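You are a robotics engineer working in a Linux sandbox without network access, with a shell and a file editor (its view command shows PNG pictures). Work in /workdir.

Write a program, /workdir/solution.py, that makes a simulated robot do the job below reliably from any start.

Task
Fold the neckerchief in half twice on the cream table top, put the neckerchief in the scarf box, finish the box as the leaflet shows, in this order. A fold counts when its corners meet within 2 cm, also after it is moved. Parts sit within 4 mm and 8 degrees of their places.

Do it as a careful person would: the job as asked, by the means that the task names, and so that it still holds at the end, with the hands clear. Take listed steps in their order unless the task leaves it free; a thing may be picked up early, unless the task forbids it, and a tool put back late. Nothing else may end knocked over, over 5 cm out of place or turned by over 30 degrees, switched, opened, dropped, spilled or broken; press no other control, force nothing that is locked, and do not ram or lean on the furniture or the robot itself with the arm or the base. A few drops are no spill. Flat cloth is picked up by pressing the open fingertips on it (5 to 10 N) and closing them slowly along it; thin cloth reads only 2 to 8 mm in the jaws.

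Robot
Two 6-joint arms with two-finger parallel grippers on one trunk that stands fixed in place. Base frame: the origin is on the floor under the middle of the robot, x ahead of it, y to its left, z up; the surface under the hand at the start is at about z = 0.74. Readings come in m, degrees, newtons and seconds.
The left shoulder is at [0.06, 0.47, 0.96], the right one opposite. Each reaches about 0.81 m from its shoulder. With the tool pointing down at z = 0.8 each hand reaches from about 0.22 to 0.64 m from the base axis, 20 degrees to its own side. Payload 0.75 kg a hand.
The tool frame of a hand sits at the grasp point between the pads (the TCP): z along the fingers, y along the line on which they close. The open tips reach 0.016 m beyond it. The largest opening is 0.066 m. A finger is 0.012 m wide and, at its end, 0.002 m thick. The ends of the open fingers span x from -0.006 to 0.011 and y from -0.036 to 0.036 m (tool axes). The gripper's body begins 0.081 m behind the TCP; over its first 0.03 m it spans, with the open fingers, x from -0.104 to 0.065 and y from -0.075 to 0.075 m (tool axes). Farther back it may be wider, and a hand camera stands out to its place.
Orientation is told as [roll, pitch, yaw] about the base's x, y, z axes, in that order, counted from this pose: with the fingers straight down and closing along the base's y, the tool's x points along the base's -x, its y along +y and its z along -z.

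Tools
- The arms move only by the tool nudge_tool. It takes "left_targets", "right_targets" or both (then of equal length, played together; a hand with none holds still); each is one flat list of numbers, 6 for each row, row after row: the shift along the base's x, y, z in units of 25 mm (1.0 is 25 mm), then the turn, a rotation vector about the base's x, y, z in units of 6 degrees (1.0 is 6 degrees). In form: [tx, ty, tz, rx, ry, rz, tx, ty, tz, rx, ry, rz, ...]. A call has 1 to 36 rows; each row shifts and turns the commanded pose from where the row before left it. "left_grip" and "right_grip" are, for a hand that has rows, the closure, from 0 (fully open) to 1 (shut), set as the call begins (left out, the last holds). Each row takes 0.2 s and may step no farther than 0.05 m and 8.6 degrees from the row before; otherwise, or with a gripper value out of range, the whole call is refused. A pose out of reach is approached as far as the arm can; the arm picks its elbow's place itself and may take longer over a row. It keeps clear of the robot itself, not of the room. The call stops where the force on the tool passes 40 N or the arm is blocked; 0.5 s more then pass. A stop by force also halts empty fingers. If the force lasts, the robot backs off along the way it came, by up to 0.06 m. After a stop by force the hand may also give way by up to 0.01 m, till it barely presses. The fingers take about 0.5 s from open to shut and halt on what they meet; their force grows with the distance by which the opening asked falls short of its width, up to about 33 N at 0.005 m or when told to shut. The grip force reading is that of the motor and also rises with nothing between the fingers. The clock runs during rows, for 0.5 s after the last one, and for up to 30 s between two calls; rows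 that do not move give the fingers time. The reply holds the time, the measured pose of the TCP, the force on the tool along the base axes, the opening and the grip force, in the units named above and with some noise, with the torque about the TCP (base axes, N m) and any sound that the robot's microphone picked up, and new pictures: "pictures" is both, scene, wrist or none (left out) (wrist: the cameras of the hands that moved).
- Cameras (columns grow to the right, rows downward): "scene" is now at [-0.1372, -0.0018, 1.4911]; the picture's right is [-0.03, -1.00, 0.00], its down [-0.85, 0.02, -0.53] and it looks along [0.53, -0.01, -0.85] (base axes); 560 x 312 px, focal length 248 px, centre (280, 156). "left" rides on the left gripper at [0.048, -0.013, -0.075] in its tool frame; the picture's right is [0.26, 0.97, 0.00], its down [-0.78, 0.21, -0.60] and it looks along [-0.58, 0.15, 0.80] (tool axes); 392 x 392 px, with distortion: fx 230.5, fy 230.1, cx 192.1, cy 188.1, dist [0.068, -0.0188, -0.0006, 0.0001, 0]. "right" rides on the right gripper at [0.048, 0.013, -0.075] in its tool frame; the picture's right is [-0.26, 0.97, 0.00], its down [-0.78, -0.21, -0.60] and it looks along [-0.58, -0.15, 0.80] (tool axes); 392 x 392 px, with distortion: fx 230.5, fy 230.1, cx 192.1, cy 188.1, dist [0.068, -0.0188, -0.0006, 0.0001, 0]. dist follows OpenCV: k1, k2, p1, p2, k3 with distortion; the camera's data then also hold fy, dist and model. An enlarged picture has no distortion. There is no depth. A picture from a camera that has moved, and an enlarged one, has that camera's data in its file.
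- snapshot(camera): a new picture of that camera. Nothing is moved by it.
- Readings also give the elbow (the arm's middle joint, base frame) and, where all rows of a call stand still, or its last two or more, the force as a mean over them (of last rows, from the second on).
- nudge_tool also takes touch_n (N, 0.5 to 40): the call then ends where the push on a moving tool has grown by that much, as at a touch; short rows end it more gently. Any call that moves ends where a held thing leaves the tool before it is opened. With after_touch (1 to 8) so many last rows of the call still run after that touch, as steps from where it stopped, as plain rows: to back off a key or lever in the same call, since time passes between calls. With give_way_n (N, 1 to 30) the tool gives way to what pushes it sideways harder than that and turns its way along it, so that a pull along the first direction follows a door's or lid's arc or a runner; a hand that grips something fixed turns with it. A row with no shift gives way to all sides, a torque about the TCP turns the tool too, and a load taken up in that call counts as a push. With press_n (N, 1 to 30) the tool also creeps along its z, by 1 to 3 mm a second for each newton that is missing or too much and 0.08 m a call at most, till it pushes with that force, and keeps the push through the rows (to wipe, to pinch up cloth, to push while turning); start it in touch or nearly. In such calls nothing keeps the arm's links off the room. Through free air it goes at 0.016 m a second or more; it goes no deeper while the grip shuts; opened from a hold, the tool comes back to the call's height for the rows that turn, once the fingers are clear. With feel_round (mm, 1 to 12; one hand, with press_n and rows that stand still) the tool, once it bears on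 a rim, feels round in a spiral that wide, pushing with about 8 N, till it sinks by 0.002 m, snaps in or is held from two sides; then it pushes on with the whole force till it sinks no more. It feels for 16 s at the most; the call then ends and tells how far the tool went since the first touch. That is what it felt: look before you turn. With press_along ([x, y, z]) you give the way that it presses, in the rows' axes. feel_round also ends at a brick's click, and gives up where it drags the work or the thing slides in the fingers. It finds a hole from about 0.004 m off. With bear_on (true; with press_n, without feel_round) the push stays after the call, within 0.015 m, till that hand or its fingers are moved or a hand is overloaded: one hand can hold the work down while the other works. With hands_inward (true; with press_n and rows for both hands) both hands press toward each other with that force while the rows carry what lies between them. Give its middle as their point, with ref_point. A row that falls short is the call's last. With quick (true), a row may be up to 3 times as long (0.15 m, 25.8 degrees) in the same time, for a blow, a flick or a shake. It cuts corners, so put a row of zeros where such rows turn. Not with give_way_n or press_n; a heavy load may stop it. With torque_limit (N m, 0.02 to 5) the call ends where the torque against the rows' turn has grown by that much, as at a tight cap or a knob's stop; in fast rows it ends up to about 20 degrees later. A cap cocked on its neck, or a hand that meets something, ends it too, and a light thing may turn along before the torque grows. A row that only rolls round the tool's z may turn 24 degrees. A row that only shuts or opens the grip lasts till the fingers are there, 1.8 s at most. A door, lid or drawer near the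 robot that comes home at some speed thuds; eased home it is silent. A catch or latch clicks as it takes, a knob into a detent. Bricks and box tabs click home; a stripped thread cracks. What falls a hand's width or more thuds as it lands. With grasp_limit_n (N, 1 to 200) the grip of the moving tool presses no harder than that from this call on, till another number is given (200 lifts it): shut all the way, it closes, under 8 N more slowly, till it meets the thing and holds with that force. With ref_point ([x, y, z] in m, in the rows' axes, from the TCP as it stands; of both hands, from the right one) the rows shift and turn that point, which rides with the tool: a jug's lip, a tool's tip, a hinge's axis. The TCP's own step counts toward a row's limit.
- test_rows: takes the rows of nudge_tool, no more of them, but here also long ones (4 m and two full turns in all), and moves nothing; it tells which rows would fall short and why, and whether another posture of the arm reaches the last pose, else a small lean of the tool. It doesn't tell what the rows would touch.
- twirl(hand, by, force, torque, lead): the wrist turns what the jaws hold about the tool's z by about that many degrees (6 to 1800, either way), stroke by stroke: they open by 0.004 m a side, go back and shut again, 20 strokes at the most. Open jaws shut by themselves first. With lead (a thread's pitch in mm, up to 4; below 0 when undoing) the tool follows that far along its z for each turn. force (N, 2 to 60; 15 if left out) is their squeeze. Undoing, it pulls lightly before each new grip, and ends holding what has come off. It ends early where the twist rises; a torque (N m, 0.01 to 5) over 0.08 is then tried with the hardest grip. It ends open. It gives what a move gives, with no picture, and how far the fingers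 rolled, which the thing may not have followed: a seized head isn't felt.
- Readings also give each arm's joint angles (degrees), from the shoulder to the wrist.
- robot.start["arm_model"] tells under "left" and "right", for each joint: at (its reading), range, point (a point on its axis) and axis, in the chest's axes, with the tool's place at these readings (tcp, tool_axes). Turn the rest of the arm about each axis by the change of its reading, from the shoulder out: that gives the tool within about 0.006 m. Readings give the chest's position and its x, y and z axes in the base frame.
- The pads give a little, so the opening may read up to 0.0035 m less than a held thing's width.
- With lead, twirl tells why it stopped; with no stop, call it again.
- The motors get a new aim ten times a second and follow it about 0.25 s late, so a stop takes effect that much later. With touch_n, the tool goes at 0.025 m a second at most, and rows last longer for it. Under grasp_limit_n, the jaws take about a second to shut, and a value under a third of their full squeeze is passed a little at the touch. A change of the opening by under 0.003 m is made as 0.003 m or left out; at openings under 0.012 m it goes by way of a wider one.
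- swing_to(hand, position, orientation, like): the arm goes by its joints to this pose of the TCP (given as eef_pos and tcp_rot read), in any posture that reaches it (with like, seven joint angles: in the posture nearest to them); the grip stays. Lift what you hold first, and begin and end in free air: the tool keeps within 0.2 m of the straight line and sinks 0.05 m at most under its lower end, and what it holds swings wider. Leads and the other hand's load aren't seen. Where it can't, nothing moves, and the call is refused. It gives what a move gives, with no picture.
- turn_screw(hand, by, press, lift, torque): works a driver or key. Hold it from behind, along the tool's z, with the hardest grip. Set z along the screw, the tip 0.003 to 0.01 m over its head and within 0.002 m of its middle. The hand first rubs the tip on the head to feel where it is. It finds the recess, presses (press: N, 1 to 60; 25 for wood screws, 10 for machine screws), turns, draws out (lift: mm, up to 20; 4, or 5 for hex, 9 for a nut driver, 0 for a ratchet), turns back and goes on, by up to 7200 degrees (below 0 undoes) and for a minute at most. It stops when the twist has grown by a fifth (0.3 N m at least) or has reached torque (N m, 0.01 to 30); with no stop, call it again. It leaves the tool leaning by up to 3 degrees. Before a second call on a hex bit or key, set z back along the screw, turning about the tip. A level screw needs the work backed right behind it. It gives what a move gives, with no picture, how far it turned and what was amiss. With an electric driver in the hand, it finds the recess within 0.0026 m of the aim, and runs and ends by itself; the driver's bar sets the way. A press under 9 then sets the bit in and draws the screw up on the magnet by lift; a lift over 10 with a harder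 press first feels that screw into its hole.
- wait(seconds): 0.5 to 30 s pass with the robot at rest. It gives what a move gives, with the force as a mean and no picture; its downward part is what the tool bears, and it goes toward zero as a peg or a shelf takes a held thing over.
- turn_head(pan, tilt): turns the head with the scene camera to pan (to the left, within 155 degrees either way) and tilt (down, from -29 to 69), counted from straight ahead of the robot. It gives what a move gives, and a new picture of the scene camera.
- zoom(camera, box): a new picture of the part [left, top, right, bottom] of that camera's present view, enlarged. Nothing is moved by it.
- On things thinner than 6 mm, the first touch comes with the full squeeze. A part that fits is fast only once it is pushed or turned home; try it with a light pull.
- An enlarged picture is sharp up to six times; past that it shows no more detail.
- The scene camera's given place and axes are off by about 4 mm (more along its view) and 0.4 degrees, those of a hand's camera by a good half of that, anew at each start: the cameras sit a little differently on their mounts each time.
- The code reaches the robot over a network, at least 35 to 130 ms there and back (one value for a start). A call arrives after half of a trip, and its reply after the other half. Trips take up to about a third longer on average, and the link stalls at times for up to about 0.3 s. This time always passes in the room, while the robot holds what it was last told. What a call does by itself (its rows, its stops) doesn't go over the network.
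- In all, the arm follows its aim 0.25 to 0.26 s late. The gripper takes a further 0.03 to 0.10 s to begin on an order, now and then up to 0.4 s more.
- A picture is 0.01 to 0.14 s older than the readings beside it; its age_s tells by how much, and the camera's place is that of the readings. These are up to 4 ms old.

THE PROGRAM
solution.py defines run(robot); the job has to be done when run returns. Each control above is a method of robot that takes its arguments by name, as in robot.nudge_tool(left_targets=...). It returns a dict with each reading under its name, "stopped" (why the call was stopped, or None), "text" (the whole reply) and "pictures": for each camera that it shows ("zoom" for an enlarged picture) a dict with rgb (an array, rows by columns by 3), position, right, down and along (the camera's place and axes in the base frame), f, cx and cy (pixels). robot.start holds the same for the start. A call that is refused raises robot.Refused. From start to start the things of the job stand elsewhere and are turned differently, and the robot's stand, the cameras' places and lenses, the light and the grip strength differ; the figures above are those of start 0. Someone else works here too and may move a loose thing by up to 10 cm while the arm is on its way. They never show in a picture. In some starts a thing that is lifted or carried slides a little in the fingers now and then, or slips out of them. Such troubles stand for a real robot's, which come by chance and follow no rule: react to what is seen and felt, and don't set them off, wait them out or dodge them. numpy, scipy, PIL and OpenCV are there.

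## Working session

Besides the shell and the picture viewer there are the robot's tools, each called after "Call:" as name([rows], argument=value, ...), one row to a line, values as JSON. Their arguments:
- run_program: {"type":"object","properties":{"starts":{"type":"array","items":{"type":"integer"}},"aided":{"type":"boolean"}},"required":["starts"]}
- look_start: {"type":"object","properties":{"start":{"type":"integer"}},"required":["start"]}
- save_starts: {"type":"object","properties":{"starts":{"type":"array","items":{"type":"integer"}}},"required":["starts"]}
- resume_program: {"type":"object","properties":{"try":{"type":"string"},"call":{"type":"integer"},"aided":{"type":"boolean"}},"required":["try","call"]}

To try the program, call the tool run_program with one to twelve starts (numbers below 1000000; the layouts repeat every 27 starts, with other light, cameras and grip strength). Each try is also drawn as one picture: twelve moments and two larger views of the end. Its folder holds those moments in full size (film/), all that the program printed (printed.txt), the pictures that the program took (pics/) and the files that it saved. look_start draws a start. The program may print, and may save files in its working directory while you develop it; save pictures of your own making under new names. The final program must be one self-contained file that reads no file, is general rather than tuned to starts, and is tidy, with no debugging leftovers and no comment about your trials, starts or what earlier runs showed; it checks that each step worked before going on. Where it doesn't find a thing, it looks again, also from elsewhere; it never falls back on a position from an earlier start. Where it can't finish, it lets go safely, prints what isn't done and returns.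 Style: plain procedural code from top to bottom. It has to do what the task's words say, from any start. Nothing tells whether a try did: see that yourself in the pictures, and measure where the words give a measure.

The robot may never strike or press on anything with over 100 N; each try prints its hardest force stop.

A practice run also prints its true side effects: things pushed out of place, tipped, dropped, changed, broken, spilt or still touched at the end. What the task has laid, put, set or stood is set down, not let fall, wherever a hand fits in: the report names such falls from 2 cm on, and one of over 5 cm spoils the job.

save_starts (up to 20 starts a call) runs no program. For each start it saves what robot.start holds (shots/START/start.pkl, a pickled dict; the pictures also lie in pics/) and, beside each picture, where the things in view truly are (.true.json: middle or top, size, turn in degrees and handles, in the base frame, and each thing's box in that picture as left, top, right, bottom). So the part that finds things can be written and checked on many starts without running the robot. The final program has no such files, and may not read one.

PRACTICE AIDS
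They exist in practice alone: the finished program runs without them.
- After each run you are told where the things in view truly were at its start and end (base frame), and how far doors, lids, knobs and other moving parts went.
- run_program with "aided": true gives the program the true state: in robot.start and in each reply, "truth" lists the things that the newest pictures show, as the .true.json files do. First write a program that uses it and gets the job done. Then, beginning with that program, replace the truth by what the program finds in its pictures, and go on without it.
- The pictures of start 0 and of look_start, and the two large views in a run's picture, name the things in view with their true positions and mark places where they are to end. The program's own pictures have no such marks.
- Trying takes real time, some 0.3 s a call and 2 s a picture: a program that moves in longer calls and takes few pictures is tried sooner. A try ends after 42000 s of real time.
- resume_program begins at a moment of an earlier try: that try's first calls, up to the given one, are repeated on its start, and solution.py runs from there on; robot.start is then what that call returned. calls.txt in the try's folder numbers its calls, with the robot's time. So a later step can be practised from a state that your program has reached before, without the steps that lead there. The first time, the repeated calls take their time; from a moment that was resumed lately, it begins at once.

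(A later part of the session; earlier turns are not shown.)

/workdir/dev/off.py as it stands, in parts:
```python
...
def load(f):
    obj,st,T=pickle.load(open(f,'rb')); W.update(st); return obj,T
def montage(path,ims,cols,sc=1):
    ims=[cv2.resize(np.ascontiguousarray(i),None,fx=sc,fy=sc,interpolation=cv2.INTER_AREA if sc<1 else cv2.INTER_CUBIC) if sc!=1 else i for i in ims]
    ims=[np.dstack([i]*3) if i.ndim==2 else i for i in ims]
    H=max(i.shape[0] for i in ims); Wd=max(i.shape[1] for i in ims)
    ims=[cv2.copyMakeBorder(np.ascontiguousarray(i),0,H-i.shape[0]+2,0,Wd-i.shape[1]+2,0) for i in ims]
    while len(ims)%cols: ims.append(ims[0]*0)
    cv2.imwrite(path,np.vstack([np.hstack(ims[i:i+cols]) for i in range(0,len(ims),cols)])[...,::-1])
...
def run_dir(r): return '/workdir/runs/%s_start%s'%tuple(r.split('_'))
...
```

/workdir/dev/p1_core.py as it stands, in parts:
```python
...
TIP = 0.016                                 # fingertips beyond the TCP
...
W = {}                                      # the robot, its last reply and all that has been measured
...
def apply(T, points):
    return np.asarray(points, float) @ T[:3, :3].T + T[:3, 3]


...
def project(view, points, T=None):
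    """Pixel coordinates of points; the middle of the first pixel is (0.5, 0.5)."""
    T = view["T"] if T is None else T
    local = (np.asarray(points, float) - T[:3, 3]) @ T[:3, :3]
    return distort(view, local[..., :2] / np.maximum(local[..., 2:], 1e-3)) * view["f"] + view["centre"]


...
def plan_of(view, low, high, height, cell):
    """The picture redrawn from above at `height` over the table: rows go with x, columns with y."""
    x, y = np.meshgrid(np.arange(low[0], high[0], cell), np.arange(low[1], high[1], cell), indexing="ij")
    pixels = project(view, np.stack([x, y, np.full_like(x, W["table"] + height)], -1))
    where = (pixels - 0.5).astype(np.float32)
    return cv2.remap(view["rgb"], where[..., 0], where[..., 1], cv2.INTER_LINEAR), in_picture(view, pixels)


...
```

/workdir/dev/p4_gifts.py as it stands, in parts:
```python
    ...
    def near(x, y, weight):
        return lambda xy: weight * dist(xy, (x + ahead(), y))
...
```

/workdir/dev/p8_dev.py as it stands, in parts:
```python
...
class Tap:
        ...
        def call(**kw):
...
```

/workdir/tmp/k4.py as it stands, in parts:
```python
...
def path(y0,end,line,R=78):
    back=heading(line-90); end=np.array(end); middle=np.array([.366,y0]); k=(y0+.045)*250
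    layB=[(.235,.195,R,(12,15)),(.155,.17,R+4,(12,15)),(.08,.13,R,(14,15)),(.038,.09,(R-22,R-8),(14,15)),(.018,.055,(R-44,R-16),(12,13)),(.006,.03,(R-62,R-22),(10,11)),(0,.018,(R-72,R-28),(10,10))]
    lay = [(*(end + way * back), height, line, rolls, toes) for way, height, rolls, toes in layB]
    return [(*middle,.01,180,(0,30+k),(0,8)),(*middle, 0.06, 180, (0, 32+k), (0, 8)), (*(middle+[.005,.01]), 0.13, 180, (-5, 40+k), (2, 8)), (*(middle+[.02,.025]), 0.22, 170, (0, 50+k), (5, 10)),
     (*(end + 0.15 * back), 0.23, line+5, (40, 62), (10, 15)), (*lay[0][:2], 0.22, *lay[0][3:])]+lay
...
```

```bash
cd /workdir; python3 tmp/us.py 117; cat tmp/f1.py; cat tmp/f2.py
```

```text
117_start0 n0/0 
   220 #141 FROM_HEAP rb w28 ~ ~ lC w22 PC ~ rC w20 t299 <l K+1 D+1 x0> L n4/49 
   374 #221 FIRST_FOLD w20/22 laidA[9/20] n2/21 S[9/20/397] ONCE[7,0,9] ONCE[8,5,11] 
   419 #248 SECOND_FOLD s6[1,2] s8[0,0] laidB[20] n1/9 S[5/6/20] TWICE[13,-3,-5,9] 
   522 #310 BOX_SQUARE sc42 IN[11,-3]7 IN[11,2]9 BOXED[22] DONE:fold_into_box DONE:pack_gifts END[22] DONE:close_box
117_start3 n0/0 
   233 #144 FROM_HEAP rb w22 ~ ~ ~ ~ lC w53 ~ ~ lC w22 PC ~ rC w22 t294 <l K+1 D+1 x0> L n4/49 
   486 #259 FIRST_FOLD w22/22 laidA[17/18] n2/21 S[17/17/398] ONCE[8,-3,15] ONCE[8,4,15] 
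   536 #286 SECOND_FOLD s10[-2,2] s11[0,1] laidB[35] n1/9 S[14/16/36] TWICE[14,4,-3,17] 
   639 #347 FROM_HEAP lC w28 ~ rC w22 PC ~ lC w22 t298 <r K+1 D+1 x0> L n4/48 
   772 #417 FIRST_FOLD w22/22 laidA[14/18] n2/21 S[15/18/398] ONCE[10,2,11] ONCE[5,-1,12] 
   818 #444 SECOND_FOLD s7[0,3] s9[-3,-2] s11[1,1] n2/9 S[10/16/356] 
   911 #514 BY_EDGE w22/22 len0.33 t296 n4/49 
   967 #546 FIRST_FOLD w22/22 laidA[13/14] n2/21 S[14/14/396] ONCE[6,5,5] ONCE[7,-3,11]
117_start4 n1/2 
   181 #108 FROM_HEAP lC w22 !!short ~ rb w0 ~ rb w16 PC ~ rC w22 t313 <l K+1 D+1 x0> L n2/31 
   396 #215 BY_EDGE w22/22 len0.33 t300 n3/47 
   458 #247 FIRST_FOLD w22/22 laidA[7/15] n2/21 S[6/16/395] ONCE[-5,0,12] 
   522 #290 FROM_HEAP rC n2/21 S[6/16/395] ONCE[-5,0,12] 
   540 #298 FROM_HEAP lC w28 ~ rC ~ rC !!slip w19 PC ~ ~ lC w22 t316 <r K+1 D+1 x0> L n4/49 
   723 #382 FIRST_FOLD w22/22 laidA[12/18] n2/21 S[11/18/392] ONCE[6,2,8] ONCE[11,0,17] 
   778 #416 SECOND_FOLD s5[2,1] s4[0,4] s7[1,0] laidB[19] n1/9 S[5/11/18] TWICE[3,2,-3,-3] 
   901 #494 BOX_SQUARE sc34 IN[4,5]4 IN[4,7]3 BOXED[19] DONE:fold_into_box
117_start5 n0/0 
   173 #99 FROM_HEAP rb n0/0 
   190 #107 FROM_HEAP rb w22 ~ ~ lC w22 PC ~ rC w31 ~ rb w22 PC ~ rC w19 t287 t301 <l K-1 D+1 x0> L n3/27 
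   455 #244 FROM_HEAP rC w22 ~ lC w22 PC ~ rC w22 t299 <l K+1 D+1 x0> L n4/47 
   595 #314 FIRST_FOLD w22/22 laidA[11/27] n2/21 S[11/27/397] ONCE[12,12,14] 
   641 #341 BY_EDGE w28/19 len0.33 t300 n3/45 
   699 #373 FIRST_FOLD w22/22 laidA[8/23] n2/20 S[9/22/395] ONCE[13,14,12] 
   746 #400 BY_EDGE w25/22 len0.33 t293 n1/7 
   804 #431 FROM_HEAP lb w22 ~ rC w50 ~ rC w19 PC ~ ~ ~ lb w0 ~ lC w22 PC ~ rC w22 t300 <l K+1 D+1 x0> L n1/0
117_start6 n0/0 
   224 #149 FROM_HEAP rb w0 n0/0 
   259 #173 FROM_HEAP rb w18 ~ lC w21 PC ~ ~ ~ rb w22 PC ~ rC w22 t335 <l K+1 D+1 x0> L n4/49 
   480 #291 FIRST_FOLD w19/22 laidA[9/40] n2/21 S[9/39/398] ONCE[7,-1,7] ONCE[6,5,9] 
   542 #336 SECOND_FOLD s6[0,0] n2/18 S[11/39/352] 
   606 #374 BY_EDGE w19/22 len0.33 t304 n4/49 
   672 #417 FIRST_FOLD w22/22 laidA[10/44] n2/21 S[10/44/397] ONCE[3,-2,6] ONCE[2,0,6] 
   718 #446 SECOND_FOLD s11[-4,0] s17[1,2] laidB[45] n1/9 S[4/6/43] TWICE[4,-1,-5,4] 
   833 #524 BOX_SQUARE sc46 IN[3,-4]3 IN[3,-2]2 BOXED[43] DONE:fold_into_box
117_start7 !!slip n0/0 
   243 #138 FROM_HEAP rb w83 n0/0 
   282 #161 FROM_HEAP rb w21 ~ ~ lC w21 PC ~ rC w21 t335 <l K+1 D+1 x0> L n3/48 
   437 #238 FIRST_FOLD w18/21 laidA[14/15] n2/21 S[14/16/392] ONCE[10,1,17] ONCE[6,4,19] 
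   485 #265 SECOND_FOLD s8[1,3] s10[-2,0] s13[0,1] n2/20 S[6/18/361] 
   596 #351 BY_EDGE w31/23 len0.33 t296 n2/16 
   658 #390 BY_EDGE w31/21 len0.33 t283 n2/10 
   716 #419 FROM_HEAP rC w23 ~ lb w21 PC ~ lC w21 t299 <r K+1 D+1 x0> L n3/41 
   860 #489 BY_EDGE w21/21 len0.33 t301 n4/49 
   933 #534 FIRST_FOLD w21/23 laidA[14/15] n2/21 S[13/14/399] ONCE[3,-2,7] ONCE[4,9,11] 
   992 #568 SECOND_FOLD s11[-4,3] s13[2,-1] n2/19 S[10/15/353]
117_start8 
   185 #113 FETCH_CLOTH w24 n0/0 
   225 #136 FROM_HEAP rb w30 n0/0 S[38/47/143] 
   262 #158 FROM_HEAP rb w135 n0/0 
   302 #181 FROM_HEAP rb w21 ~ lC w21 PC ~ rC w27 ~ rb w24 PC ~ rC w21 t298 <l K+1 D+1 x0> L n3/45 
   544 #305 FIRST_FOLD w21/24 laidA[15/17] n2/21 S[15/17/398] ONCE[6,-1,7] ONCE[9,-1,14] 
   602 #339 SECOND_FOLD s5[1,1] laidB[28] n1/9 S[7/15/28] TWICE[8,3,-1,26] 
   698 #391 FROM_HEAP lC w18 ~ rb w21 PC ~ rC w21 t300 <l K+1 D+1 x0> L n3/48 
   840 #461 FIRST_FOLD w21/21 laidA[17/36] n2/21 S[18/35/401] ONCE[13,7,17] ONCE[12,-3,22] 
   887 #488 SECOND_FOLD s13[-2,3] s15[0,-1] n2/9 S[12/31/357] 
   967 #541 BY_EDGE w24/123 n1/20 S[17/26/359]
117_start10 n1/2 
   221 #130 FROM_HEAP rC w112 n1/0 
   262 #153 FROM_HEAP rb w24 ~ ~ ~ ~ lb w31 ~ lC w20 PC ~ rC w20 t320 <l K+1 D+1 x0> L n3/38 
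   506 #266 FIRST_FOLD w20/20 laidA[13/26] n2/21 S[13/27/395] ONCE[10,0,18] ONCE[4,0,9] 
   554 #293 SECOND_FOLD s7[1,1] laidB[36] n1/8 S[6/23/36] TWICE[12,-2,1,11] 
   658 #352 BOX_SQUARE sc51 IN[21,3]3 IN[19,2]1 
   709 #379 FETCH_CLOTH w20 n2/4 TWICE[-2,13,45,-95] 
   756 #403 FROM_HEAP rC n2/4 TWICE[-2,13,45,-95] 
   774 #411 FROM_HEAP rb w122 n2/4 TWICE[-2,12,48,-103] 
   822 #434 FROM_HEAP rb w24 ~ ~ ~ ~ lb w17 PC ~ rC w20 PC ~ ~ lC w20 t319 <r K+1 D+1 x0> L n1/28
117_start13 n1/3 
   248 #168 FROM_HEAP rC w23 ~ lb w23 PC ~ lC !!short w20 t299 <r K+1 D+1 x0> L n3/37 
   385 #240 BY_EDGE w23/23 len0.33 t297 n4/49 
   445 #272 FIRST_FOLD w20/23 laidA[8/16] n2/21 S[8/16/399] ONCE[5,6,9] ONCE[5,-2,8] 
   497 #308 SECOND_FOLD s7[-2,-2] s8[-1,1] laidB[11] n1/9 S[3/5/11] TWICE[-3,6,6,-7] 
   606 #378 BOX_SQUARE sc36 IN[-2,4]2 IN[-3,6]1 BOXED[7] DONE:fold_into_box DONE:pack_gifts END[9] DONE:close_box
117_start18 n0/0 
   288 #193 FROM_HEAP rb w20 ~ ~ ~ ~ lb w20 PC ~ lC w24 PC ~ rC w24 t318 <l K+1 D+1 x0> L n2/24 
   518 #305 FROM_HEAP rC w24 ~ lC w20 PC ~ lC w51 ~ lb w20 PC ~ lC !!short w24 t291 t301 <r K-1 D+1 x0> L n2/25 
   769 #431 BY_EDGE w24/20 len0.33 t297 n3/39 
   826 #464 FIRST_FOLD w20/20 laidA[14/14] n2/21 S[13/14/396] ONCE[12,-1,14] ONCE[4,7,11] 
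   905 #525 SECOND_FOLD s15[-3,3] s14[-3,-2] s15[0,-2] laidB[39] n1/6 S[7/10/38] TWICE[6,4,-7,6]
117_start20 n1/1 
   260 #163 FROM_HEAP rC w21 ~ lC w21 PC ~ lC w21 t294 <r K+1 D+1 x0> L n3/45 
   402 #239 BY_EDGE w24/21 len0.33 t301 n4/49 
   468 #277 FIRST_FOLD w21/21 laidA[9/16] n2/18 S[9/15/395] 
   514 #304 BY_EDGE w24/27 len0.33 t301 n2/16 
   570 #335 FROM_HEAP rb w21 ~ lC w24 PC ~ rC w27 ~ rC w21 PC ~ lC w24 t298 <r K+1 D+1 x0> L n4/48 
   794 #443 FIRST_FOLD w21/21 laidA[15/31] n2/21 S[14/31/395] ONCE[6,-2,13] ONCE[8,2,13] 
   856 #486 SECOND_FOLD s5[1,-2] laidB[26] n1/9 S[2/9/26] TWICE[-1,7,1,-5] 
   948 #537 BOX_SQUARE sc39 IN[0,7]2 IN[0,7]2 BOXED[23] DONE:fold_into_box
117_start22 n1/0 
   134 #97 FROM_HEAP rC w22 ~ lb w56 ~ lb w22 PC ~ lC !!short w22 t334 <r K+1 D+1 x0> L n3/43 
   352 #219 BY_EDGE w22/22 len0.33 t299 n2/42 
   435 #252 FROM_HEAP rC w22 ~ lb w22 PC ~ lC w22 t335 <r K+1 D+1 x1> L n4/49 
   581 #351 FIRST_FOLD w19/22 laidA[9/13] n2/21 S[10/14/396] ONCE[6,3,14] ONCE[5,-1,14] 
   672 #408 SECOND_FOLD s8[-1,2] laidB[14] n1/9 S[2/3/13] TWICE[0,-1,2,15] 
   794 #480 BOX_SQUARE sc34 IN[8,-1]2 IN[6,1]1 BOXED[13] DONE:fold_into_box
import sys,glob,re,numpy as np
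np.set_printoptions(precision=0,suppress=True,linewidth=200)
def cs(l): return np.array([float(x) for x in l.split('[')[1].split(']')[0].split()]).reshape(4,3)*1000-[0,0,740]
for d in sorted(glob.glob('/workdir/runs/%s_start*'%sys.argv[1]),key=lambda d:int(d.split('start')[1])):
    L=open(d+'/log.txt').read().split('\n'); last=None
    for i,l in enumerate(L):
        p=l.split()
        if len(p)<4: continue
        if p[2]=='STATE' and p[3]!='MEET': last=cs(l)
        if p[2]=='STEP' and p[3]=='first_fold': flat=last
        if p[2]=='laidA' and p[3]!='MEET':
            nxt=next(cs(m) for m in L[i:] if ' STATE [' in m) if any(' STATE [' in m for m in L[i:]) else cs(l)
            far=np.argsort(-flat[:,0])[:2]; far=far[np.argsort(-flat[far,1])]; near=[k for k in np.argsort(-flat[:,1]) if k not in far]
            print(d.split('start')[1],p[0],'flat z far',flat[far,2],'near',flat[near,2],'| top-bottom L',nxt[far[0]]-nxt[near[0]],'R',nxt[far[1]]-nxt[near[1]],'ztop',nxt[far,2],'ids',far,near)
import sys,glob,re,numpy as np
def cs(l): return np.array([float(x) for x in l.split('[')[1].split(']')[0].split()]).reshape(4,3)*1000-[0,0,740]
for d in sorted(glob.glob('/workdir/runs/%s_start*'%sys.argv[1]),key=lambda d:int(d.split('start')[1])):
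    L=open(d+'/log.txt').read().split('\n'); out=[]; last=None
    for i,l in enumerate(L):
        p=l.split()
        if len(p)<4: continue
        if p[2] in('STATE','TRAILED') and p[3]!='MEET':
            last=cs(l)
            if p[2]=='STATE' and float(p[-1])>.8:
                c=last; far=np.argsort(-c[:,0])[:2]; far=far[np.argsort(-c[far,1])]; out.append('[%d:%d %d:%d]'%(far[0],c[far[0],2],far[1],c[far[1],2]))
            elif p[2]=='STATE' and not out: out.append('z0'+str(last[:,2].astype(int)).replace(' ',',').replace(',,',','))
        if p[2]=='HOLD' and last is not None:
            xy=np.array([float(x) for x in l.split('[')[1].split(']')[0].split()])*1000; dd=np.linalg.norm(last[:,:2]-xy,axis=1); k=dd.argmin()
            out.append('%s%s%d%s'%(p[3][0],'C' if p[4]=='corner' else 'b',k,'' if p[4]=='corner' else '(%d)'%dd[k]))
        if p[2]=='STEP' and p[3] in('spread_by_edge','first_fold'): out.append(p[3][-4:].upper())
    print(d.split('start')[1],' '.join(out))
```

```bash
cd /workdir; python3 tmp/f1.py 117; python3 tmp/f2.py 117; cat tmp/ld.py; cat dev/off.py
```

```text
0 410 flat z far [1. 3.] near [1. 4.] | top-bottom L [-18.  -8.  -1.] R [-7. -2.  6.] ztop [2. 7.] ids [3 2] [np.int64(0), np.int64(1)]
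3 522 flat z far [ 1. 11.] near [1. 1.] | top-bottom L [-16.  -7.   0.] R [-16.  -1.   7.] ztop [ 2. 11.] ids [1 2] [np.int64(0), np.int64(3)]
3 809 flat z far [1. 1.] near [1. 7.] | top-bottom L [ 5. 17.  2.] R [-14.   4.   2.] ztop [9. 3.] ids [0 1] [np.int64(3), np.int64(2)]
3 1004 flat z far [1. 1.] near [1. 4.] | top-bottom L [-10.   6.  -7.] R [-13.   6.   1.] ztop [4. 2.] ids [0 1] [np.int64(3), np.int64(2)]
4 513 flat z far [1. 1.] near [9. 1.] | top-bottom L [-16.   0.   3.] R [5. 3. 0.] ztop [4. 1.] ids [3 0] [np.int64(2), np.int64(1)]
4 769 flat z far [9. 1.] near [1. 1.] | top-bottom L [-12.  -1.  14.] R [-9.  6. -2.] ztop [15.  5.] ids [2 3] [np.int64(1), np.int64(0)]
5 632 flat z far [1. 1.] near [1. 1.] | top-bottom L [-11.   1.   0.] R [-10.  25.   1.] ztop [1. 2.] ids [2 3] [np.int64(1), np.int64(0)]
5 737 flat z far [1. 1.] near [1. 1.] | top-bottom L [-8. -1.  3.] R [-9. 20.  1.] ztop [4. 2.] ids [2 3] [np.int64(1), np.int64(0)]
6 534 flat z far [25.  1.] near [1. 1.] | top-bottom L [-24. -20.  24.] R [-9. -3.  0.] ztop [25.  1.] ids [1 2] [np.int64(0), np.int64(3)]
6 710 flat z far [17.  1.] near [1. 1.] | top-bottom L [-34. -22.  17.] R [-10.  -1.   0.] ztop [18.  1.] ids [1 2] [np.int64(0), np.int64(3)]
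7 476 flat z far [2. 1.] near [1. 1.] | top-bottom L [-15.  -5.   2.] R [-14.   0.   3.] ztop [3. 4.] ids [3 2] [np.int64(0), np.int64(1)]
7 979 flat z far [1. 1.] near [1. 1.] | top-bottom L [-10. -10.   1.] R [-13.  -2.   1.] ztop [3. 2.] ids [3 2] [np.int64(0), np.int64(1)]
8 588 flat z far [6. 1.] near [1. 8.] | top-bottom L [-12.  -6.  10.] R [-14.  -1.   4.] ztop [12.  5.] ids [3 2] [np.int64(0), np.int64(1)]
8 878 flat z far [1. 1.] near [1. 1.] | top-bottom L [-17.   5.   0.] R [-28.  18.  11.] ztop [ 1. 13.] ids [2 1] [np.int64(3), np.int64(0)]
10 545 flat z far [16.  1.] near [1. 1.] | top-bottom L [-20.  -8.  16.] R [-13.  -3.   1.] ztop [21.  2.] ids [3 2] [np.int64(0), np.int64(1)]
13 488 flat z far [1. 3.] near [7. 1.] | top-bottom L [-8.  2.  0.] R [-14.   7.   5.] ztop [4. 6.] ids [0 3] [np.int64(1), np.int64(2)]
18 896 flat z far [2. 1.] near [1. 5.] | top-bottom L [-11.  -7.   2.] R [-13.  -1.   4.] ztop [4. 5.] ids [1 0] [np.int64(2), np.int64(3)]
20 505 flat z far [1. 6.] near [9. 1.] | top-bottom L [-9. 10.  7.] R [-8.  4.  2.] ztop [8. 9.] ids [0 3] [np.int64(1), np.int64(2)]
20 846 flat z far [1. 9.] near [1. 1.] | top-bottom L [-28. -14.   1.] R [-13.   0.   4.] ztop [2. 9.] ids [1 2] [np.int64(0), np.int64(3)]
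22 662 flat z far [1. 2.] near [1. 1.] | top-bottom L [-12.   7.   1.] R [-10.   2.   0.] ztop [2. 7.] ids [0 3] [np.int64(1), np.int64(2)]
0 z0[1,1,1,1] rb2(33) lC0 rC1 [3:1 2:3] FOLD
3 z0[1,1,1,3] rb2(8) lC1 lC0 rC3 [1:1 2:11] FOLD lC1 rC3 lC3 [0:1 1:1] FOLD EDGE [0:1 1:1] FOLD
4 z0[1,1,1,1] lC2 rb0(81) rb0(83) rC1 [3:1 0:1] EDGE [3:1 0:1] FOLD rC1 lC3 rC0 rC0 lC1 [2:9 3:1] FOLD
5 z0[1,1,1,1] rb2(39) rb2(50) lC0 rC1 rb2(44) rC3 [1:1 2:1] rC3 lC1 rC0 [2:1 3:1] FOLD EDGE [2:1 3:1] FOLD EDGE lb2(156) rC3 rC3 lb2(56) lC1 rC0
6 z0[1,1,1,1] rb2(24) rb1(56) lC0 rb2(114) rC3 [1:25 2:1] FOLD EDGE [1:17 2:1] FOLD
7 z0[1,1,1,1] rb2(42) rb1(64) lC0 rC1 [3:2 2:1] FOLD EDGE EDGE rC1 lb3(64) lC0 [3:1 2:1] EDGE [3:1 2:1] FOLD
8 z0[1,1,1,0] rb3(78) rb2(55) rb2(11) lC0 rC1 rb2(68) rC1 [3:6 2:1] FOLD lC2 rb1(55) rC0 [2:1 1:1] FOLD EDGE
10 z0[3,1,1,1] rC2 rb2(57) lb3(83) lC0 rC1 [3:16 2:1] FOLD rC3 rb2(25) rb1(56) lb3(22) rC2 lC1 [0:1 3:19]
13 z0[3,1,1,1] rC2 lb0(71) lC1 [0:1 3:7] EDGE [0:1 3:3] FOLD
18 z0[1,1,1,1] rb2(34) lb1(80) lC1 rC0 rC3 lC1 lC0 lb1(93) lC2 EDGE [1:2 0:1] FOLD
20 z0[3,1,1,1] rC2 lC0 lC1 [0:1 3:6] EDGE [0:1 3:6] FOLD EDGE rb3(135) lC1 rC2 rC3 lC0 [1:1 2:9] FOLD
22 z0[1,1,1,1] rC2 lb0(17) lb0(45) lC3 [0:1 3:6] EDGE [0:1 3:5] rC2 lb0(54) lC1 [0:1 3:2] FOLD
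import sys; sys.path.insert(0,'/workdir/dev')
from off import *
# ld.py cols scale RUN_S:call[:kind] ... : plan of the last dump of that kind at or before the call
ims=[]
for a in sys.argv[3:]:
    r,c,*k=a.split(':'); k=k[0] if k else 'laid'
    F=sorted((int(f.split('/')[-1].split('_')[0]),f) for f in glob.glob(run_dir(r)+'/[0-9]*_%s.pkl'%k)); n,f=[x for x in F if x[0]<=int(c)][-1]
    v,T=load(f); v=v[0] if isinstance(v,tuple) else v; m=cloth_middle(); cell=.002/float(sys.argv[2])
    im=plan_of(v,(.19,m-.27),(.69,m+.27),.002,cell)[0][::-1,::-1].copy(); cv2.putText(im,'%s %d'%(r,n),(2,12),0,.4,(0,0,0),1); ims.append(im)
montage('/workdir/tmp/a.png',ims,int(sys.argv[1]))
"""offline helper: from off import *"""
import glob,pickle,json,sys
for _p in sorted(glob.glob('/workdir/dev/p[1-7]*.py')): exec(compile(open(_p).read(),_p,'exec'))
np.set_printoptions(precision=3,suppress=True,linewidth=200)
def note(*a): print(*a)
def mark(*a): pass
def dump(*a): pass
def meet(*a): pass
def loadpic(base):
    p=json.load(open(base+'.json')); p['rgb']=cv2.imread(base+'.png')[...,::-1].copy()
    for k in('position','right','down','along'): p[k]=np.array(p[k])
    return p
def start(s):
    d=pickle.load(open(f'/workdir/shots/{s}/start.pkl','rb'))
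    W.update(reply=d,table=.74,scene={'mount':np.eye(4)}); load_arms(d)
    v=view_of(d['pictures']['scene'],'scene'); learn_tint(v); W['overview']=v
    T={t['name']:t for t in json.load(open(f'/workdir/shots/{s}/pics/000_scene.true.json'))['things'] if 'centre' in t}
    return v,T
def load(f):
    obj,st,T=pickle.load(open(f,'rb')); W.update(st); return obj,T
def montage(path,ims,cols,sc=1):
    ims=[cv2.resize(np.ascontiguousarray(i),None,fx=sc,fy=sc,interpolation=cv2.INTER_AREA if sc<1 else cv2.INTER_CUBIC) if sc!=1 else i for i in ims]
    ims=[np.dstack([i]*3) if i.ndim==2 else i for i in ims]
    H=max(i.shape[0] for i in ims); Wd=max(i.shape[1] for i in ims)
    ims=[cv2.copyMakeBorder(np.ascontiguousarray(i),0,H-i.shape[0]+2,0,Wd-i.shape[1]+2,0) for i in ims]
    while len(ims)%cols: ims.append(ims[0]*0)
    cv2.imwrite(path,np.vstack([np.hstack(ims[i:i+cols]) for i in range(0,len(ims),cols)])[...,::-1])
def draw_corners(v,plan,corners,T=None,sc=1.0):
    lo=plan['low']; hi=lo+np.array(plan['ink'].shape)*plan['cell']; c=.0015/sc
    im=plan_of(v,lo,hi,.002,c)[0][::-1,::-1].copy()
    def px(p): q=(np.asarray(p)[:2]-lo)/c; return (int(im.shape[1]-1-q[1]),int(im.shape[0]-1-q[0]))
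    for sh,m in corners:
        for k in (1,2): cv2.line(im,px(sh[0]),px(sh[0]+.07*sh[k]),(0,255,0) if m<.5 else (0,160,255),1)
        cv2.putText(im,'%.2f'%m,px(sh[0]),0,.45,(0,0,0),1)
    if T and 'neckerchief' in T:
        for p in T['neckerchief']['own_corners']: cv2.circle(im,px(p),3,(0,255,255),1)
    return im
def draw_nodes(v,plan,sheets,T=None,sc=1.0):
    im=draw_corners(v,plan,[],T,sc); lo=plan['low']; c=.0015/sc
    def px(p): q=(np.asarray(p)[:2]-lo)/c; return (int(im.shape[1]-1-q[1]),int(im.shape[0]-1-q[0]))
    for n,sh in sheets.items():
        p=on_sheet(sh,NODES[list(n)])
        for k in (1,2): cv2.line(im,px(p-.012*sh[k]),px(p+.012*sh[k]),(0,255,0),1)
    return im
def margins(grips,path,show=True):
    worst={}
    for h in HANDS:
        poses=[bar_poses(grips,*p)[h] for p in path]; q=solve_arm(h,poses[0],None,-30); out=[]
        for A,B in zip(poses,poses[1:]):
            Q=[]
            for t in np.linspace(0,1,7)[1:]:
                q=None if q is None else solve_arm(h,between(A,B,t),q,-60)
                if q is not None: Q.append(np.degrees(q))
            if q is None: out.append((-99,'X')); continue
            Q=np.array(Q); c=clearance(gripper_points(B,0),np.array([PLATE]))
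            m=[Q[:,2].min()-20,Q[:,4].min()-8,126-Q[:,4].max(),175-abs(Q[:,5]).max(),175-abs(Q[:,3]).max(),c*1000,70-Q[:,1].max()]
            out.append((round(min(m)),'espRfPh'[int(np.argmin(m))]))
        if show: print(h,' '.join('%d%s'%o for o in out))
        worst[h]=min(out)
    return worst
def run_dir(r): return '/workdir/runs/%s_start%s'%tuple(r.split('_'))
def zoom_at(d,call):
    """the zoom picture taken at (or last before) this call; W must be loaded"""
    z=[int(l.split()[0]) for l in open(d+'/calls.txt') if l.split()[-1]=='zoom']; P=sorted(glob.glob(d+'/pics/*_zoom.png'),key=lambda f:int(f.split('/')[-1].split('_')[0]))
    k=max(i for i,c in enumerate(z) if c<=call)
    return view_of(loadpic(P[k][:-4]),'scene')
```

```bash
cd /workdir; cat tmp/stp2.py; for s in 3 6 7; do echo "== $s"; awk '/STEP second_fold/{p=1} /STATE \[/{p=0} p' runs/117_start$s/log.txt | cut -c1-170 | grep -v "MARK\|bar \|haul\|quick" | head -42; done
```

```text
import sys; sys.path.insert(0,'/workdir/dev')
from off import *
ims=[]
for f in sorted(glob.glob('/workdir/runs/%s_start*/*_step.pkl'%sys.argv[1])):
        (v,xy,out),T=load(f); c=.0003; side=np.array([-out[1],out[0]])
        s,t=np.meshgrid(np.arange(.03,-.045,-c),np.arange(.05,-.05,-c),indexing='ij'); P=xy+s[...,None]*out+t[...,None]*side
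        px=project(v,np.concatenate([P,np.full(s.shape+(1,),W['table']+.002)],-1)).astype(np.float32)-.5
        im=cv2.remap(v['rgb'],px[...,0],px[...,1],cv2.INTER_CUBIC)
        def q(p): d=np.asarray(p)[:2]-xy; return (int((.05-d@side)/c),int((.03-d@out)/c))
        cv2.circle(im,q(xy),2,(0,255,255),1); K=[]
        for sg in(1,-1):
            k=apply(v['tool'],[.0095,sg*(v['opening']/2+.001),TIP]); cv2.circle(im,q(k),3,(0,255,0),1); K.append([(k[:2]-xy)@out,(k[:2]-xy)@side,k[2]-W['table']])
        print(f[14:],(np.array(K)*1000).round(1).tolist())
        cv2.putText(im,f[23:-9],(3,12),0,.45,(0,0,255),1); ims.append(im)
montage('/workdir/tmp/a.png',ims,4)
== 3
536 #286 STEP second_fold
545 #287 close look right [-1.897  0.422] 0.00
551 #294 down [array([1.017, 1.354, 3.968])]
555 #296 pressed [array([4.27 , 3.778, 6.266])]
555 #297 step 9.500000000000027 [-1.956  2.4  ]
561 #304 down [array([ 0.475, -0.56 ,  3.146])]
565 #306 pressed [array([4.44 , 3.962, 6.059])]
565 #307 step 10.500000000000027 [-0.249  0.61 ]
570 #308 pinched [('right', 0.002)]
570 #310 drawn [ 0.474  0.115  0.743  0.456  0.114  0.742  0.446 -0.219  0.752  0.462 -0.214  0.744] 0.48
570 #310 drawn MEET [(18, 1, 0), (19, 3, 2)] max 335
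579 #313 close look left [15.546 -1.46 ] 0.29
586 #320 down [array([0.226, 1.193, 2.611])]
589 #322 pressed [array([ 0.814, -0.137,  0.516])]
595 #323 pinched [('left', 0.0045)]
595 #323 length 0.1650986114146871
607 #329 hangB [ 0.637 -0.036  0.774  0.633 -0.017  0.78   0.577 -0.017  0.762  0.592 -0.043  0.776] 0.08
609 #331 laidB [ 0.502 -0.043  0.743  0.493 -0.031  0.745  0.485 -0.04   0.741  0.474 -0.06   0.741] 0.26
609 #331 laidB MEET [(13, 2, 1), (15, 1, 0)] max 35
620 #336 right off [ 0.502 -0.043  0.743  0.493 -0.03   0.745  0.485 -0.039  0.741  0.473 -0.059  0.741] 0.26
620 #336 right off MEET [(13, 2, 1), (16, 1, 0)] max 35
639 #346 NODES 1 9
818 #444 STEP second_fold
827 #445 close look right [-1.865  0.497] 0.00
833 #452 down [array([-0.794, -0.428,  2.392])]
836 #454 pressed [array([3.487, 4.132, 6.508])]
836 #455 step 6.500000000000023 [0.092 2.614]
843 #462 down [array([1.513, 2.033, 5.801])]
848 #469 down [array([-1.509, -1.715,  0.382])]
852 #471 pressed [array([2.044, 1.571, 6.629])]
852 #472 step 8.500000000000025 [-3.211 -2.024]
858 #479 down [array([0.648, 0.315, 3.202])]
862 #481 pressed [array([4.632, 2.59 , 6.905])]
862 #482 step 10.500000000000027 [0.998 0.614]
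867 #483 pinched [('right', 0.0028)]
867 #485 drawn [ 0.459  0.139  0.752  0.476 -0.208  0.742  0.482 -0.215  0.741  0.453  0.123  0.749] 0.48
867 #485 drawn MEET [(9, 2, 1), (17, 3, 0)] max 355
877 #488 close look left [20.227  1.64 ] 0.15
883 #495 down [array([-2.957,  2.517, -0.053])]
889 #502 down [array([ 0.742,  0.73 , -0.552])]
892 #504 pressed [array([ 1.885, -3.188,  0.009])]
900 #505 pinched [('left', 0.0008)]
== 6
542 #336 STEP second_fold
552 #337 close look right [1.234 1.739] 0.02
558 #344 down [array([-0.286, -1.44 ,  2.565])]
562 #346 pressed [array([3.194, 1.645, 9.291])]
562 #347 step 5.500000000000022 [0.309 0.076]
567 #348 pinched [('right', 0.0018)]
567 #350 drawn [ 0.483  0.109  0.741  0.454  0.093  0.766  0.464 -0.238  0.741  0.473 -0.23   0.741] 0.48
567 #350 drawn MEET [(12, 3, 2), (41, 1, 0)] max 348
577 #353 close look left [20.139  0.866] 0.19
584 #360 down [array([-0.512,  1.664,  1.685])]
588 #362 pressed [array([ 0.304, -0.179,  0.245])]
595 #363 pinched [('left', 0.0005)]
595 #363 length 0.1909594721976715
606 #373 NODES 2 18
718 #446 STEP second_fold
728 #447 close look right [1.401 2.687] 0.02
734 #454 down [array([ 1.085, -0.206,  4.549])]
738 #456 pressed [array([2.45 , 1.25 , 9.048])]
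738 #457 step 11.000000000000027 [-3.71  -0.325]
743 #464 down [array([-0.635, -1.058,  2.665])]
747 #466 pressed [array([4.082, 3.067, 9.262])]
747 #467 step 16.500000000000032 [0.908 1.789]
752 #468 pinched [('right', 0.0014)]
752 #470 drawn [ 0.469  0.126  0.741  0.434  0.108  0.758  0.467 -0.227  0.741  0.477 -0.223  0.741] 0.48
752 #470 drawn MEET [(11, 3, 2), (43, 1, 0)] max 353
761 #473 close look left [14.328 -1.422] 0.11
768 #480 down [array([ 0.75 , -2.651,  4.47 ])]
773 #487 down [array([-1.75 ,  2.522, -0.33 ])]
779 #494 down [array([ 1.65 , -0.388,  4.732])]
783 #496 pressed [array([ 2.655, -2.366,  1.551])]
788 #497 pinched [('left', 0.0038)]
788 #497 length 0.17363719447999157
800 #503 hangB [ 0.625 -0.077  0.768  0.636 -0.045  0.785  0.585 -0.075  0.756  0.588 -0.075  0.754] 0.08
802 #505 laidB [ 0.511 -0.082  0.742  0.49  -0.047  0.76   0.504 -0.081  0.741  0.513 -0.079  0.741] 0.25
802 #505 laidB MEET [(4, 3, 0), (7, 2, 0)] max 45
814 #511 right off [ 0.511 -0.082  0.742  0.49  -0.047  0.76   0.504 -0.081  0.741  0.513 -0.079  0.741] 0.25
814 #511 right off MEET [(4, 3, 0), (7, 2, 0)] max 45
833 #523 NODES 1 9
== 7
485 #265 STEP second_fold
495 #266 close look right [-1.371  0.143] 0.01
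501 #273 down [array([ 1.035, -0.375,  2.285])]
505 #275 pressed [array([4.474, 4.361, 6.564])]
505 #276 step 7.500000000000024 [0.553 2.614]
511 #283 down [array([0.264, 0.473, 3.56 ])]
514 #285 pressed [array([4.064, 3.965, 7.135])]
514 #286 step 9.500000000000027 [-2.346  0.129]
520 #293 down [array([-0.607, -2.519,  1.835])]
527 #300 down [array([-0.65 ,  0.068,  2.649])]
530 #302 pressed [array([4.026, 4.447, 7.173])]
530 #303 step 13.000000000000028 [-0.482  0.554]
536 #304 pinched [('right', 0.0018)]
536 #306 drawn [ 0.433  0.15   0.741  0.487 -0.202  0.741  0.485 -0.196  0.742  0.433  0.135  0.743] 0.48
536 #306 drawn MEET [(6, 2, 1), (15, 3, 0)] max 356
546 #309 close look left [17.519 -0.383] 0.50
552 #316 down [array([-0.436,  3.215,  0.81 ])]
558 #323 down [array([-2.281, -0.666, -0.418])]
562 #325 pressed [array([-1.859, -3.542, -0.081])]
568 #332 down [array([1.616, 2.974, 1.075])]
574 #339 down [array([ 0.256, -0.58 ,  1.728])]
577 #341 pressed [array([ 0.118, -1.231,  0.098])]
584 #342 pinched [('left', 0.0)]
584 #342 length 0.18480641255502636
596 #350 NODES 2 20
992 #568 STEP second_fold
1002 #569 close look right [-1.617  0.087] 0.01
1008 #576 down [array([-1.809,  1.219,  2.408])]
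1012 #578 pressed [array([2.014, 4.669, 7.166])]
1012 #579 step 10.500000000000027 [-4.125  3.129]
1018 #586 down [array([ 0.197, -0.748,  0.578])]
1021 #588 pressed [array([4.418, 2.674, 6.778])]
1021 #589 step 12.500000000000028 [ 1.58  -1.316]
1027 #590 stuck [0.006]
1028 #591 pinched [('right', 0.0016)]
1028 #593 drawn [ 0.475  0.12   0.742  0.474 -0.215  0.741  0.461 -0.221  0.741  0.462  0.117  0.744] 0.48
1028 #593 drawn MEET [(13, 3, 0), (14, 2, 1)] max 341
1038 #596 close look left [17.795  1.098] 0.08
1044 #603 down [array([ 1.639, -3.21 ,  5.421])]
1050 #610 down [array([-1.809,  4.409, -0.715])]
1056 #617 down [array([ 0.132, -1.369,  2.451])]
1060 #619 pressed [array([ 0.406, -2.374,  0.217])]
```

```bash
cd /workdir; cat > tmp/stp3.py <<'EOF'
import sys; sys.path.insert(0,'/workdir/dev')
from off import *
ims=[]
for r in sys.argv[1:]:
  for f in sorted(glob.glob(run_dir(r)+'/*_step.pkl')):
        (v,xy,out),T=load(f); c=.00045; side=np.array([-out[1],out[0]])
        s,t=np.meshgrid(np.arange(.025,-.04,-c),np.arange(.05,-.05,-c),indexing='ij'); P=xy+s[...,None]*out+t[...,None]*side
        px=project(v,np.concatenate([P,np.full(s.shape+(1,),W['table']+.002)],-1)).astype(np.float32)-.5
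        im=cv2.remap(v['rgb'],px[...,0],px[...,1],cv2.INTER_CUBIC)
        def q(p): d=np.asarray(p)[:2]-xy; return (int((.05-d@side)/c),int((.025-d@out)/c))
        cv2.circle(im,q(xy),2,(0,255,255),1); K=[]
        cv2.line(im,q(xy-.0172*out-.01*side),q(xy-.0172*out+.01*side),(0,0,255),1)
        for sg in(1,-1):
            k=apply(v['tool'],[.0095,sg*(v['opening']/2+.001),TIP]); cv2.circle(im,q(k),2,(0,255,0),1)
        cv2.putText(im,f[23:-9],(3,12),0,.45,(0,0,255),1); ims.append(im)
montage('/workdir/tmp/a.png',ims,5)
EOF
python3 tmp/stp3.py 117_3 117_6 117_7 117_18 117_8 117_0
```

```text
(no output)
```

View /workdir/tmp/a.png

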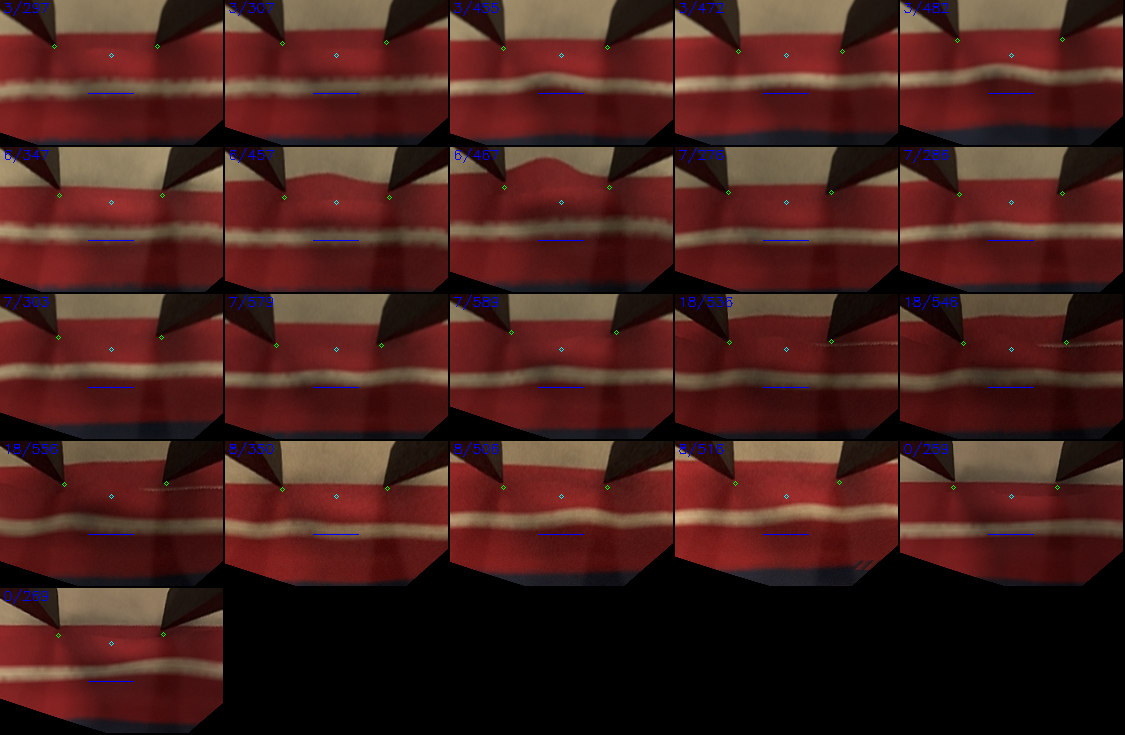

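```bash
cd /workdir; cat > tmp/f3.py <<'EOF'
import sys,glob,re,numpy as np
np.set_printoptions(precision=0,suppress=True,linewidth=220)
def cs(l): return np.array([float(x) for x in l.split('[')[1].split(']')[0].split()]).reshape(4,3)*1000-[0,0,740]
def f(c): 
    r=c-np.r_[c[[1,2],:2].mean(0),0]; return ' '.join('(%3d %3d %2d)'%tuple(p) for p in r)
for d in sorted(glob.glob('/workdir/runs/%s_start*'%sys.argv[1]),key=lambda d:int(d.split('start')[1])):
    L=open(d+'/log.txt').read().split('\n'); last=None; o=None; buf=[]
    for i,l in enumerate(L):
        p=l.split()
        if len(p)<4: continue
        if p[2]=='STATE' and p[3]!='MEET':
            last=cs(l)
            if o is not None and any('laidB' in b for b in buf): print('\n'.join(buf))
            o=None
        if p[2]=='STEP' and p[3]=='second_fold':
            far=np.argsort(-flat[:,0])[:2]; far=far[np.argsort(-flat[far,1])]; near=[k for k in np.argsort(-flat[:,1]) if k not in far]
            o=[far[0],near[0],near[1],far[1]]; buf=['%s %s'%(d.split('start')[1],p[1]),'  once  '+f(last[o])]
        if p[2]=='STEP' and p[3]=='first_fold': flat=last
        if o is not None and p[2] in('drawn','hangB','laidB') and p[3]!='MEET': buf.append('  %s '%p[2]+f(cs(l)[o]))
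        if o is not None and p[2] in('step','pinched','length'): buf[0]+=' | '+re.sub(r'(\.\d{4})\d+',r'\1',' '.join(p[2:]))
EOF
python3 tmp/f3.py 117
```

```text
0 #248 | step 5.5000 [1.378 2.401] | step 7.5000 [-0.087 0.092] | pinched [('right', 0.002)] | pinched [('left', 0.005)] | length 0.1737
  once  (-17 189  2) (  1 197  3) ( -1 -197  1) ( -8 -199  7)
  drawn (-19 171  2) ( -2 176  3) (  2 -176  1) ( -4 -181  8)
  hangB (  9  11 55) ( 13   0 45) (-13   0 33) (-23  -4 30)
  laidB (  0  18  4) (  1  -2  7) ( -1   2  5) ( -3  -1  1)
3 #286 | step 9.5000 [-1.956 2.4 ] | step 10.5000 [-0.249 0.61 ] | pinched [('right', 0.002)] | pinched [('left', 0.0045)] | length 0.1650
  once  (-10 191  2) (  6 198  2) ( -6 -198  4) (-22 -199 11)
  drawn (-12 163  2) (  6 164  3) ( -6 -164  4) (-22 -169 12)
  hangB ( 18  22 40) ( 22   3 34) (-22  -3 36) (-37  22 22)
  laidB (  5  20  5) ( 14   8  3) (-14  -8  1) ( -3  11  1)
4 #416 | step 4.5000 [2.371 1.075] | step 4.0000 [-0.199 3.557] | step 7.0000 [0.803 0.15 ] | pinched [('right', 0.0019)] | pinched [('left', 0.0028)] | length 0.1715
  once  (-16 195 15) ( -4 196  1) (  4 -196  7) ( -5 -190  5)
  drawn (-13 174 15) ( -9 177  1) (  9 -177  6) (  0 -172  4)
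  hangB ( 30   2 41) ( 21   2 37) (-21  -2 25) (-20   4 24)
  laidB ( -3   5 16) ( -4   2  4) (  4  -2  1) ( -7   2  1)
6 #446 | step 11.0000 [-3.71 -0.325] | step 16.5000 [0.908 1.789] | pinched [('right', 0.0014)] | pinched [('left', 0.0038)] | length 0.1736
  once  (-35 176 18) ( -1 198  1) (  1 -198  1) ( -9 -199  1)
  drawn (-39 156 18) ( -4 174  1) (  4 -174  1) ( -6 -178  1)
  hangB ( 29  31 45) ( 18  -1 28) (-18   1 14) (-21   1 16)
  laidB (-22  33 20) ( -1  -1  2) (  1   1  1) ( -8   0  1)
8 #339 | step 4.5000 [1.167 0.681] | pinched [('right', 0.0021)] | pinched [('left', 0.0033)] | length 0.1703
  once  (-13 192 12) ( -1 198  2) (  1 -198  1) (-12 -199  5)
  drawn (-17 174 12) ( -4 177  2) (  4 -177  1) (-10 -181  5)
  hangB ( 21  18 64) ( 26   8 54) (-26  -8 35) (-35   4 32)
  laidB ( -7  11 12) (  3   1  4) ( -3  -1  3) ( -1  27  1)
10 #293 | step 7.0000 [1.05 1.483] | pinched [('right', 0.0024)] | pinched [('left', 0.0024)] | length 0.1755
  once  (-17 188 21) (  3 196  5) ( -3 -196  1) (-16 -199  2)
  drawn (-19 170 20) (  0 175  5) (  0 -175  1) (-11 -179  2)
  hangB ( 39  17 70) (  8  -1 57) ( -8   1 38) ( -7   7 35)
  laidB ( -6  27 23) ( -2   0  5) (  2   0  1) (  1  25  1)
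13 #308 | step 7.0000 [-1.795 -1.747] | step 8.0000 [-0.717 0.629] | pinched [('right', 0.0033)] | pinched [('left', 0.003)] | length 0.1796
  once  (-15 200  4) ( -7 198  4) (  7 -198  1) ( -6 -191  6)
  drawn (-19 180  3) (-10 177  4) ( 10 -177  1) ( -4 -171  6)
  hangB ( 17  -4 59) ( 11   4 49) (-11  -4 36) (-11   5 36)
  laidB ( -6  -1  6) ( -4   1  4) (  4  -1  2) ( -1   5  1)
18 #525 | step 14.5000 [-2.58 2.504] | step 14.0000 [-3.089 -1.703] | step 14.5000 [-0.407 -2.101] | pinched [('right', 0.002)] | pinched [('left', 0.002)] | length 0.1702
  once  (-10 190  4) (  0 197  2) (  0 -197  1) (-13 -198  5)
  drawn ( -6 156  4) (  3 164  3) ( -3 -164  1) (-16 -168  5)
  hangB ( 11   6 45) ( 15   4 37) (-15  -4 42) (-32   0 33)
  laidB ( 12  13  5) ( 18   5  2) (-18  -5  4) (-12  -4  1)
20 #486 | step 5.0000 [ 0.58 -1.518] | pinched [('right', 0.0021)] | pinched [('left', 0.0051)] | length 0.1662
  once  (-28 183  2) (  0 197  1) (  0 -197  5) (-13 -197  9)
  drawn (-24 164  2) (  3 175  1) ( -3 -175  5) (-14 -177  9)
  hangB (  5  14 63) ( 20   3 39) (-20  -3 39) (-21   0 38)
  laidB (-21  11  5) (  1   0  1) ( -1   0  1) ( -9   3  1)
22 #408 | step 7.5000 [-1.003 1.58 ] | pinched [('right', 0.0025)] | pinched [('left', 0.0028)] | length 0.1769
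  once  ( -9 201  2) (  2 194  1) ( -2 -194  7) (-12 -192  7)
  drawn (-14 181  1) ( -3 174  1) (  3 -174  7) ( -7 -176  7)
  hangB ( 20  -3 53) ( 20   1 51) (-20  -1 39) (-32   6 34)
  laidB (  1   2  3) ( -1   2  3) (  1  -2  1) (  1  12  1)
```

```bash
cd /workdir; cat > tmp/sq.py <<'EOF'
import sys; sys.path.insert(0,'/workdir/dev')
from off import *
# sq.py cols RUN_S:call[:kind] : plan round the true corners, with them marked
ims=[]
for a in sys.argv[2:]:
    r,c,*k=a.split(':'); k=k[0] if k else 'state'
    F=sorted((int(f.split('/')[-1].split('_')[0]),f) for f in glob.glob(run_dir(r)+'/[0-9]*_%s.pkl'%k)); n,f=[x for x in F if x[0]<=int(c)][-1]
    v,T=load(f); v=v[0] if isinstance(v,tuple) else v; cell=.0009
    C=np.array(T['neckerchief']['own_corners']); m=np.array(T['neckerchief']['centre'][:2]); h=np.array([.135,.135 if k!='drawn' else .2])
    im=plan_of(v,m-h,m+h,.003,cell)[0][::-1,::-1].copy()
    for p in C: q=(p[:2]-m+h)/cell; cv2.circle(im,(int(im.shape[1]-1-q[1]),int(im.shape[0]-1-q[0])),2,(0,255,255),-1)
    cv2.putText(im,'%s %d'%(r,n),(2,12),0,.4,(0,0,0),1); ims.append(im)
montage('/workdir/tmp/a.png',ims,int(sys.argv[1]))
EOF
python3 tmp/sq.py 4 117_8:391 117_10:352 117_22:480 117_3:347 117_13:378 117_4:494 117_20:537 117_6:524; cp tmp/a.png tmp/b.png; python3 tmp/sq.py 3 117_3:310:drawn 117_18:600:drawn 117_7:593:drawn 117_13:378:drawn 117_22:480:drawn 117_8:391:drawn
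```

```text
(no output)
```

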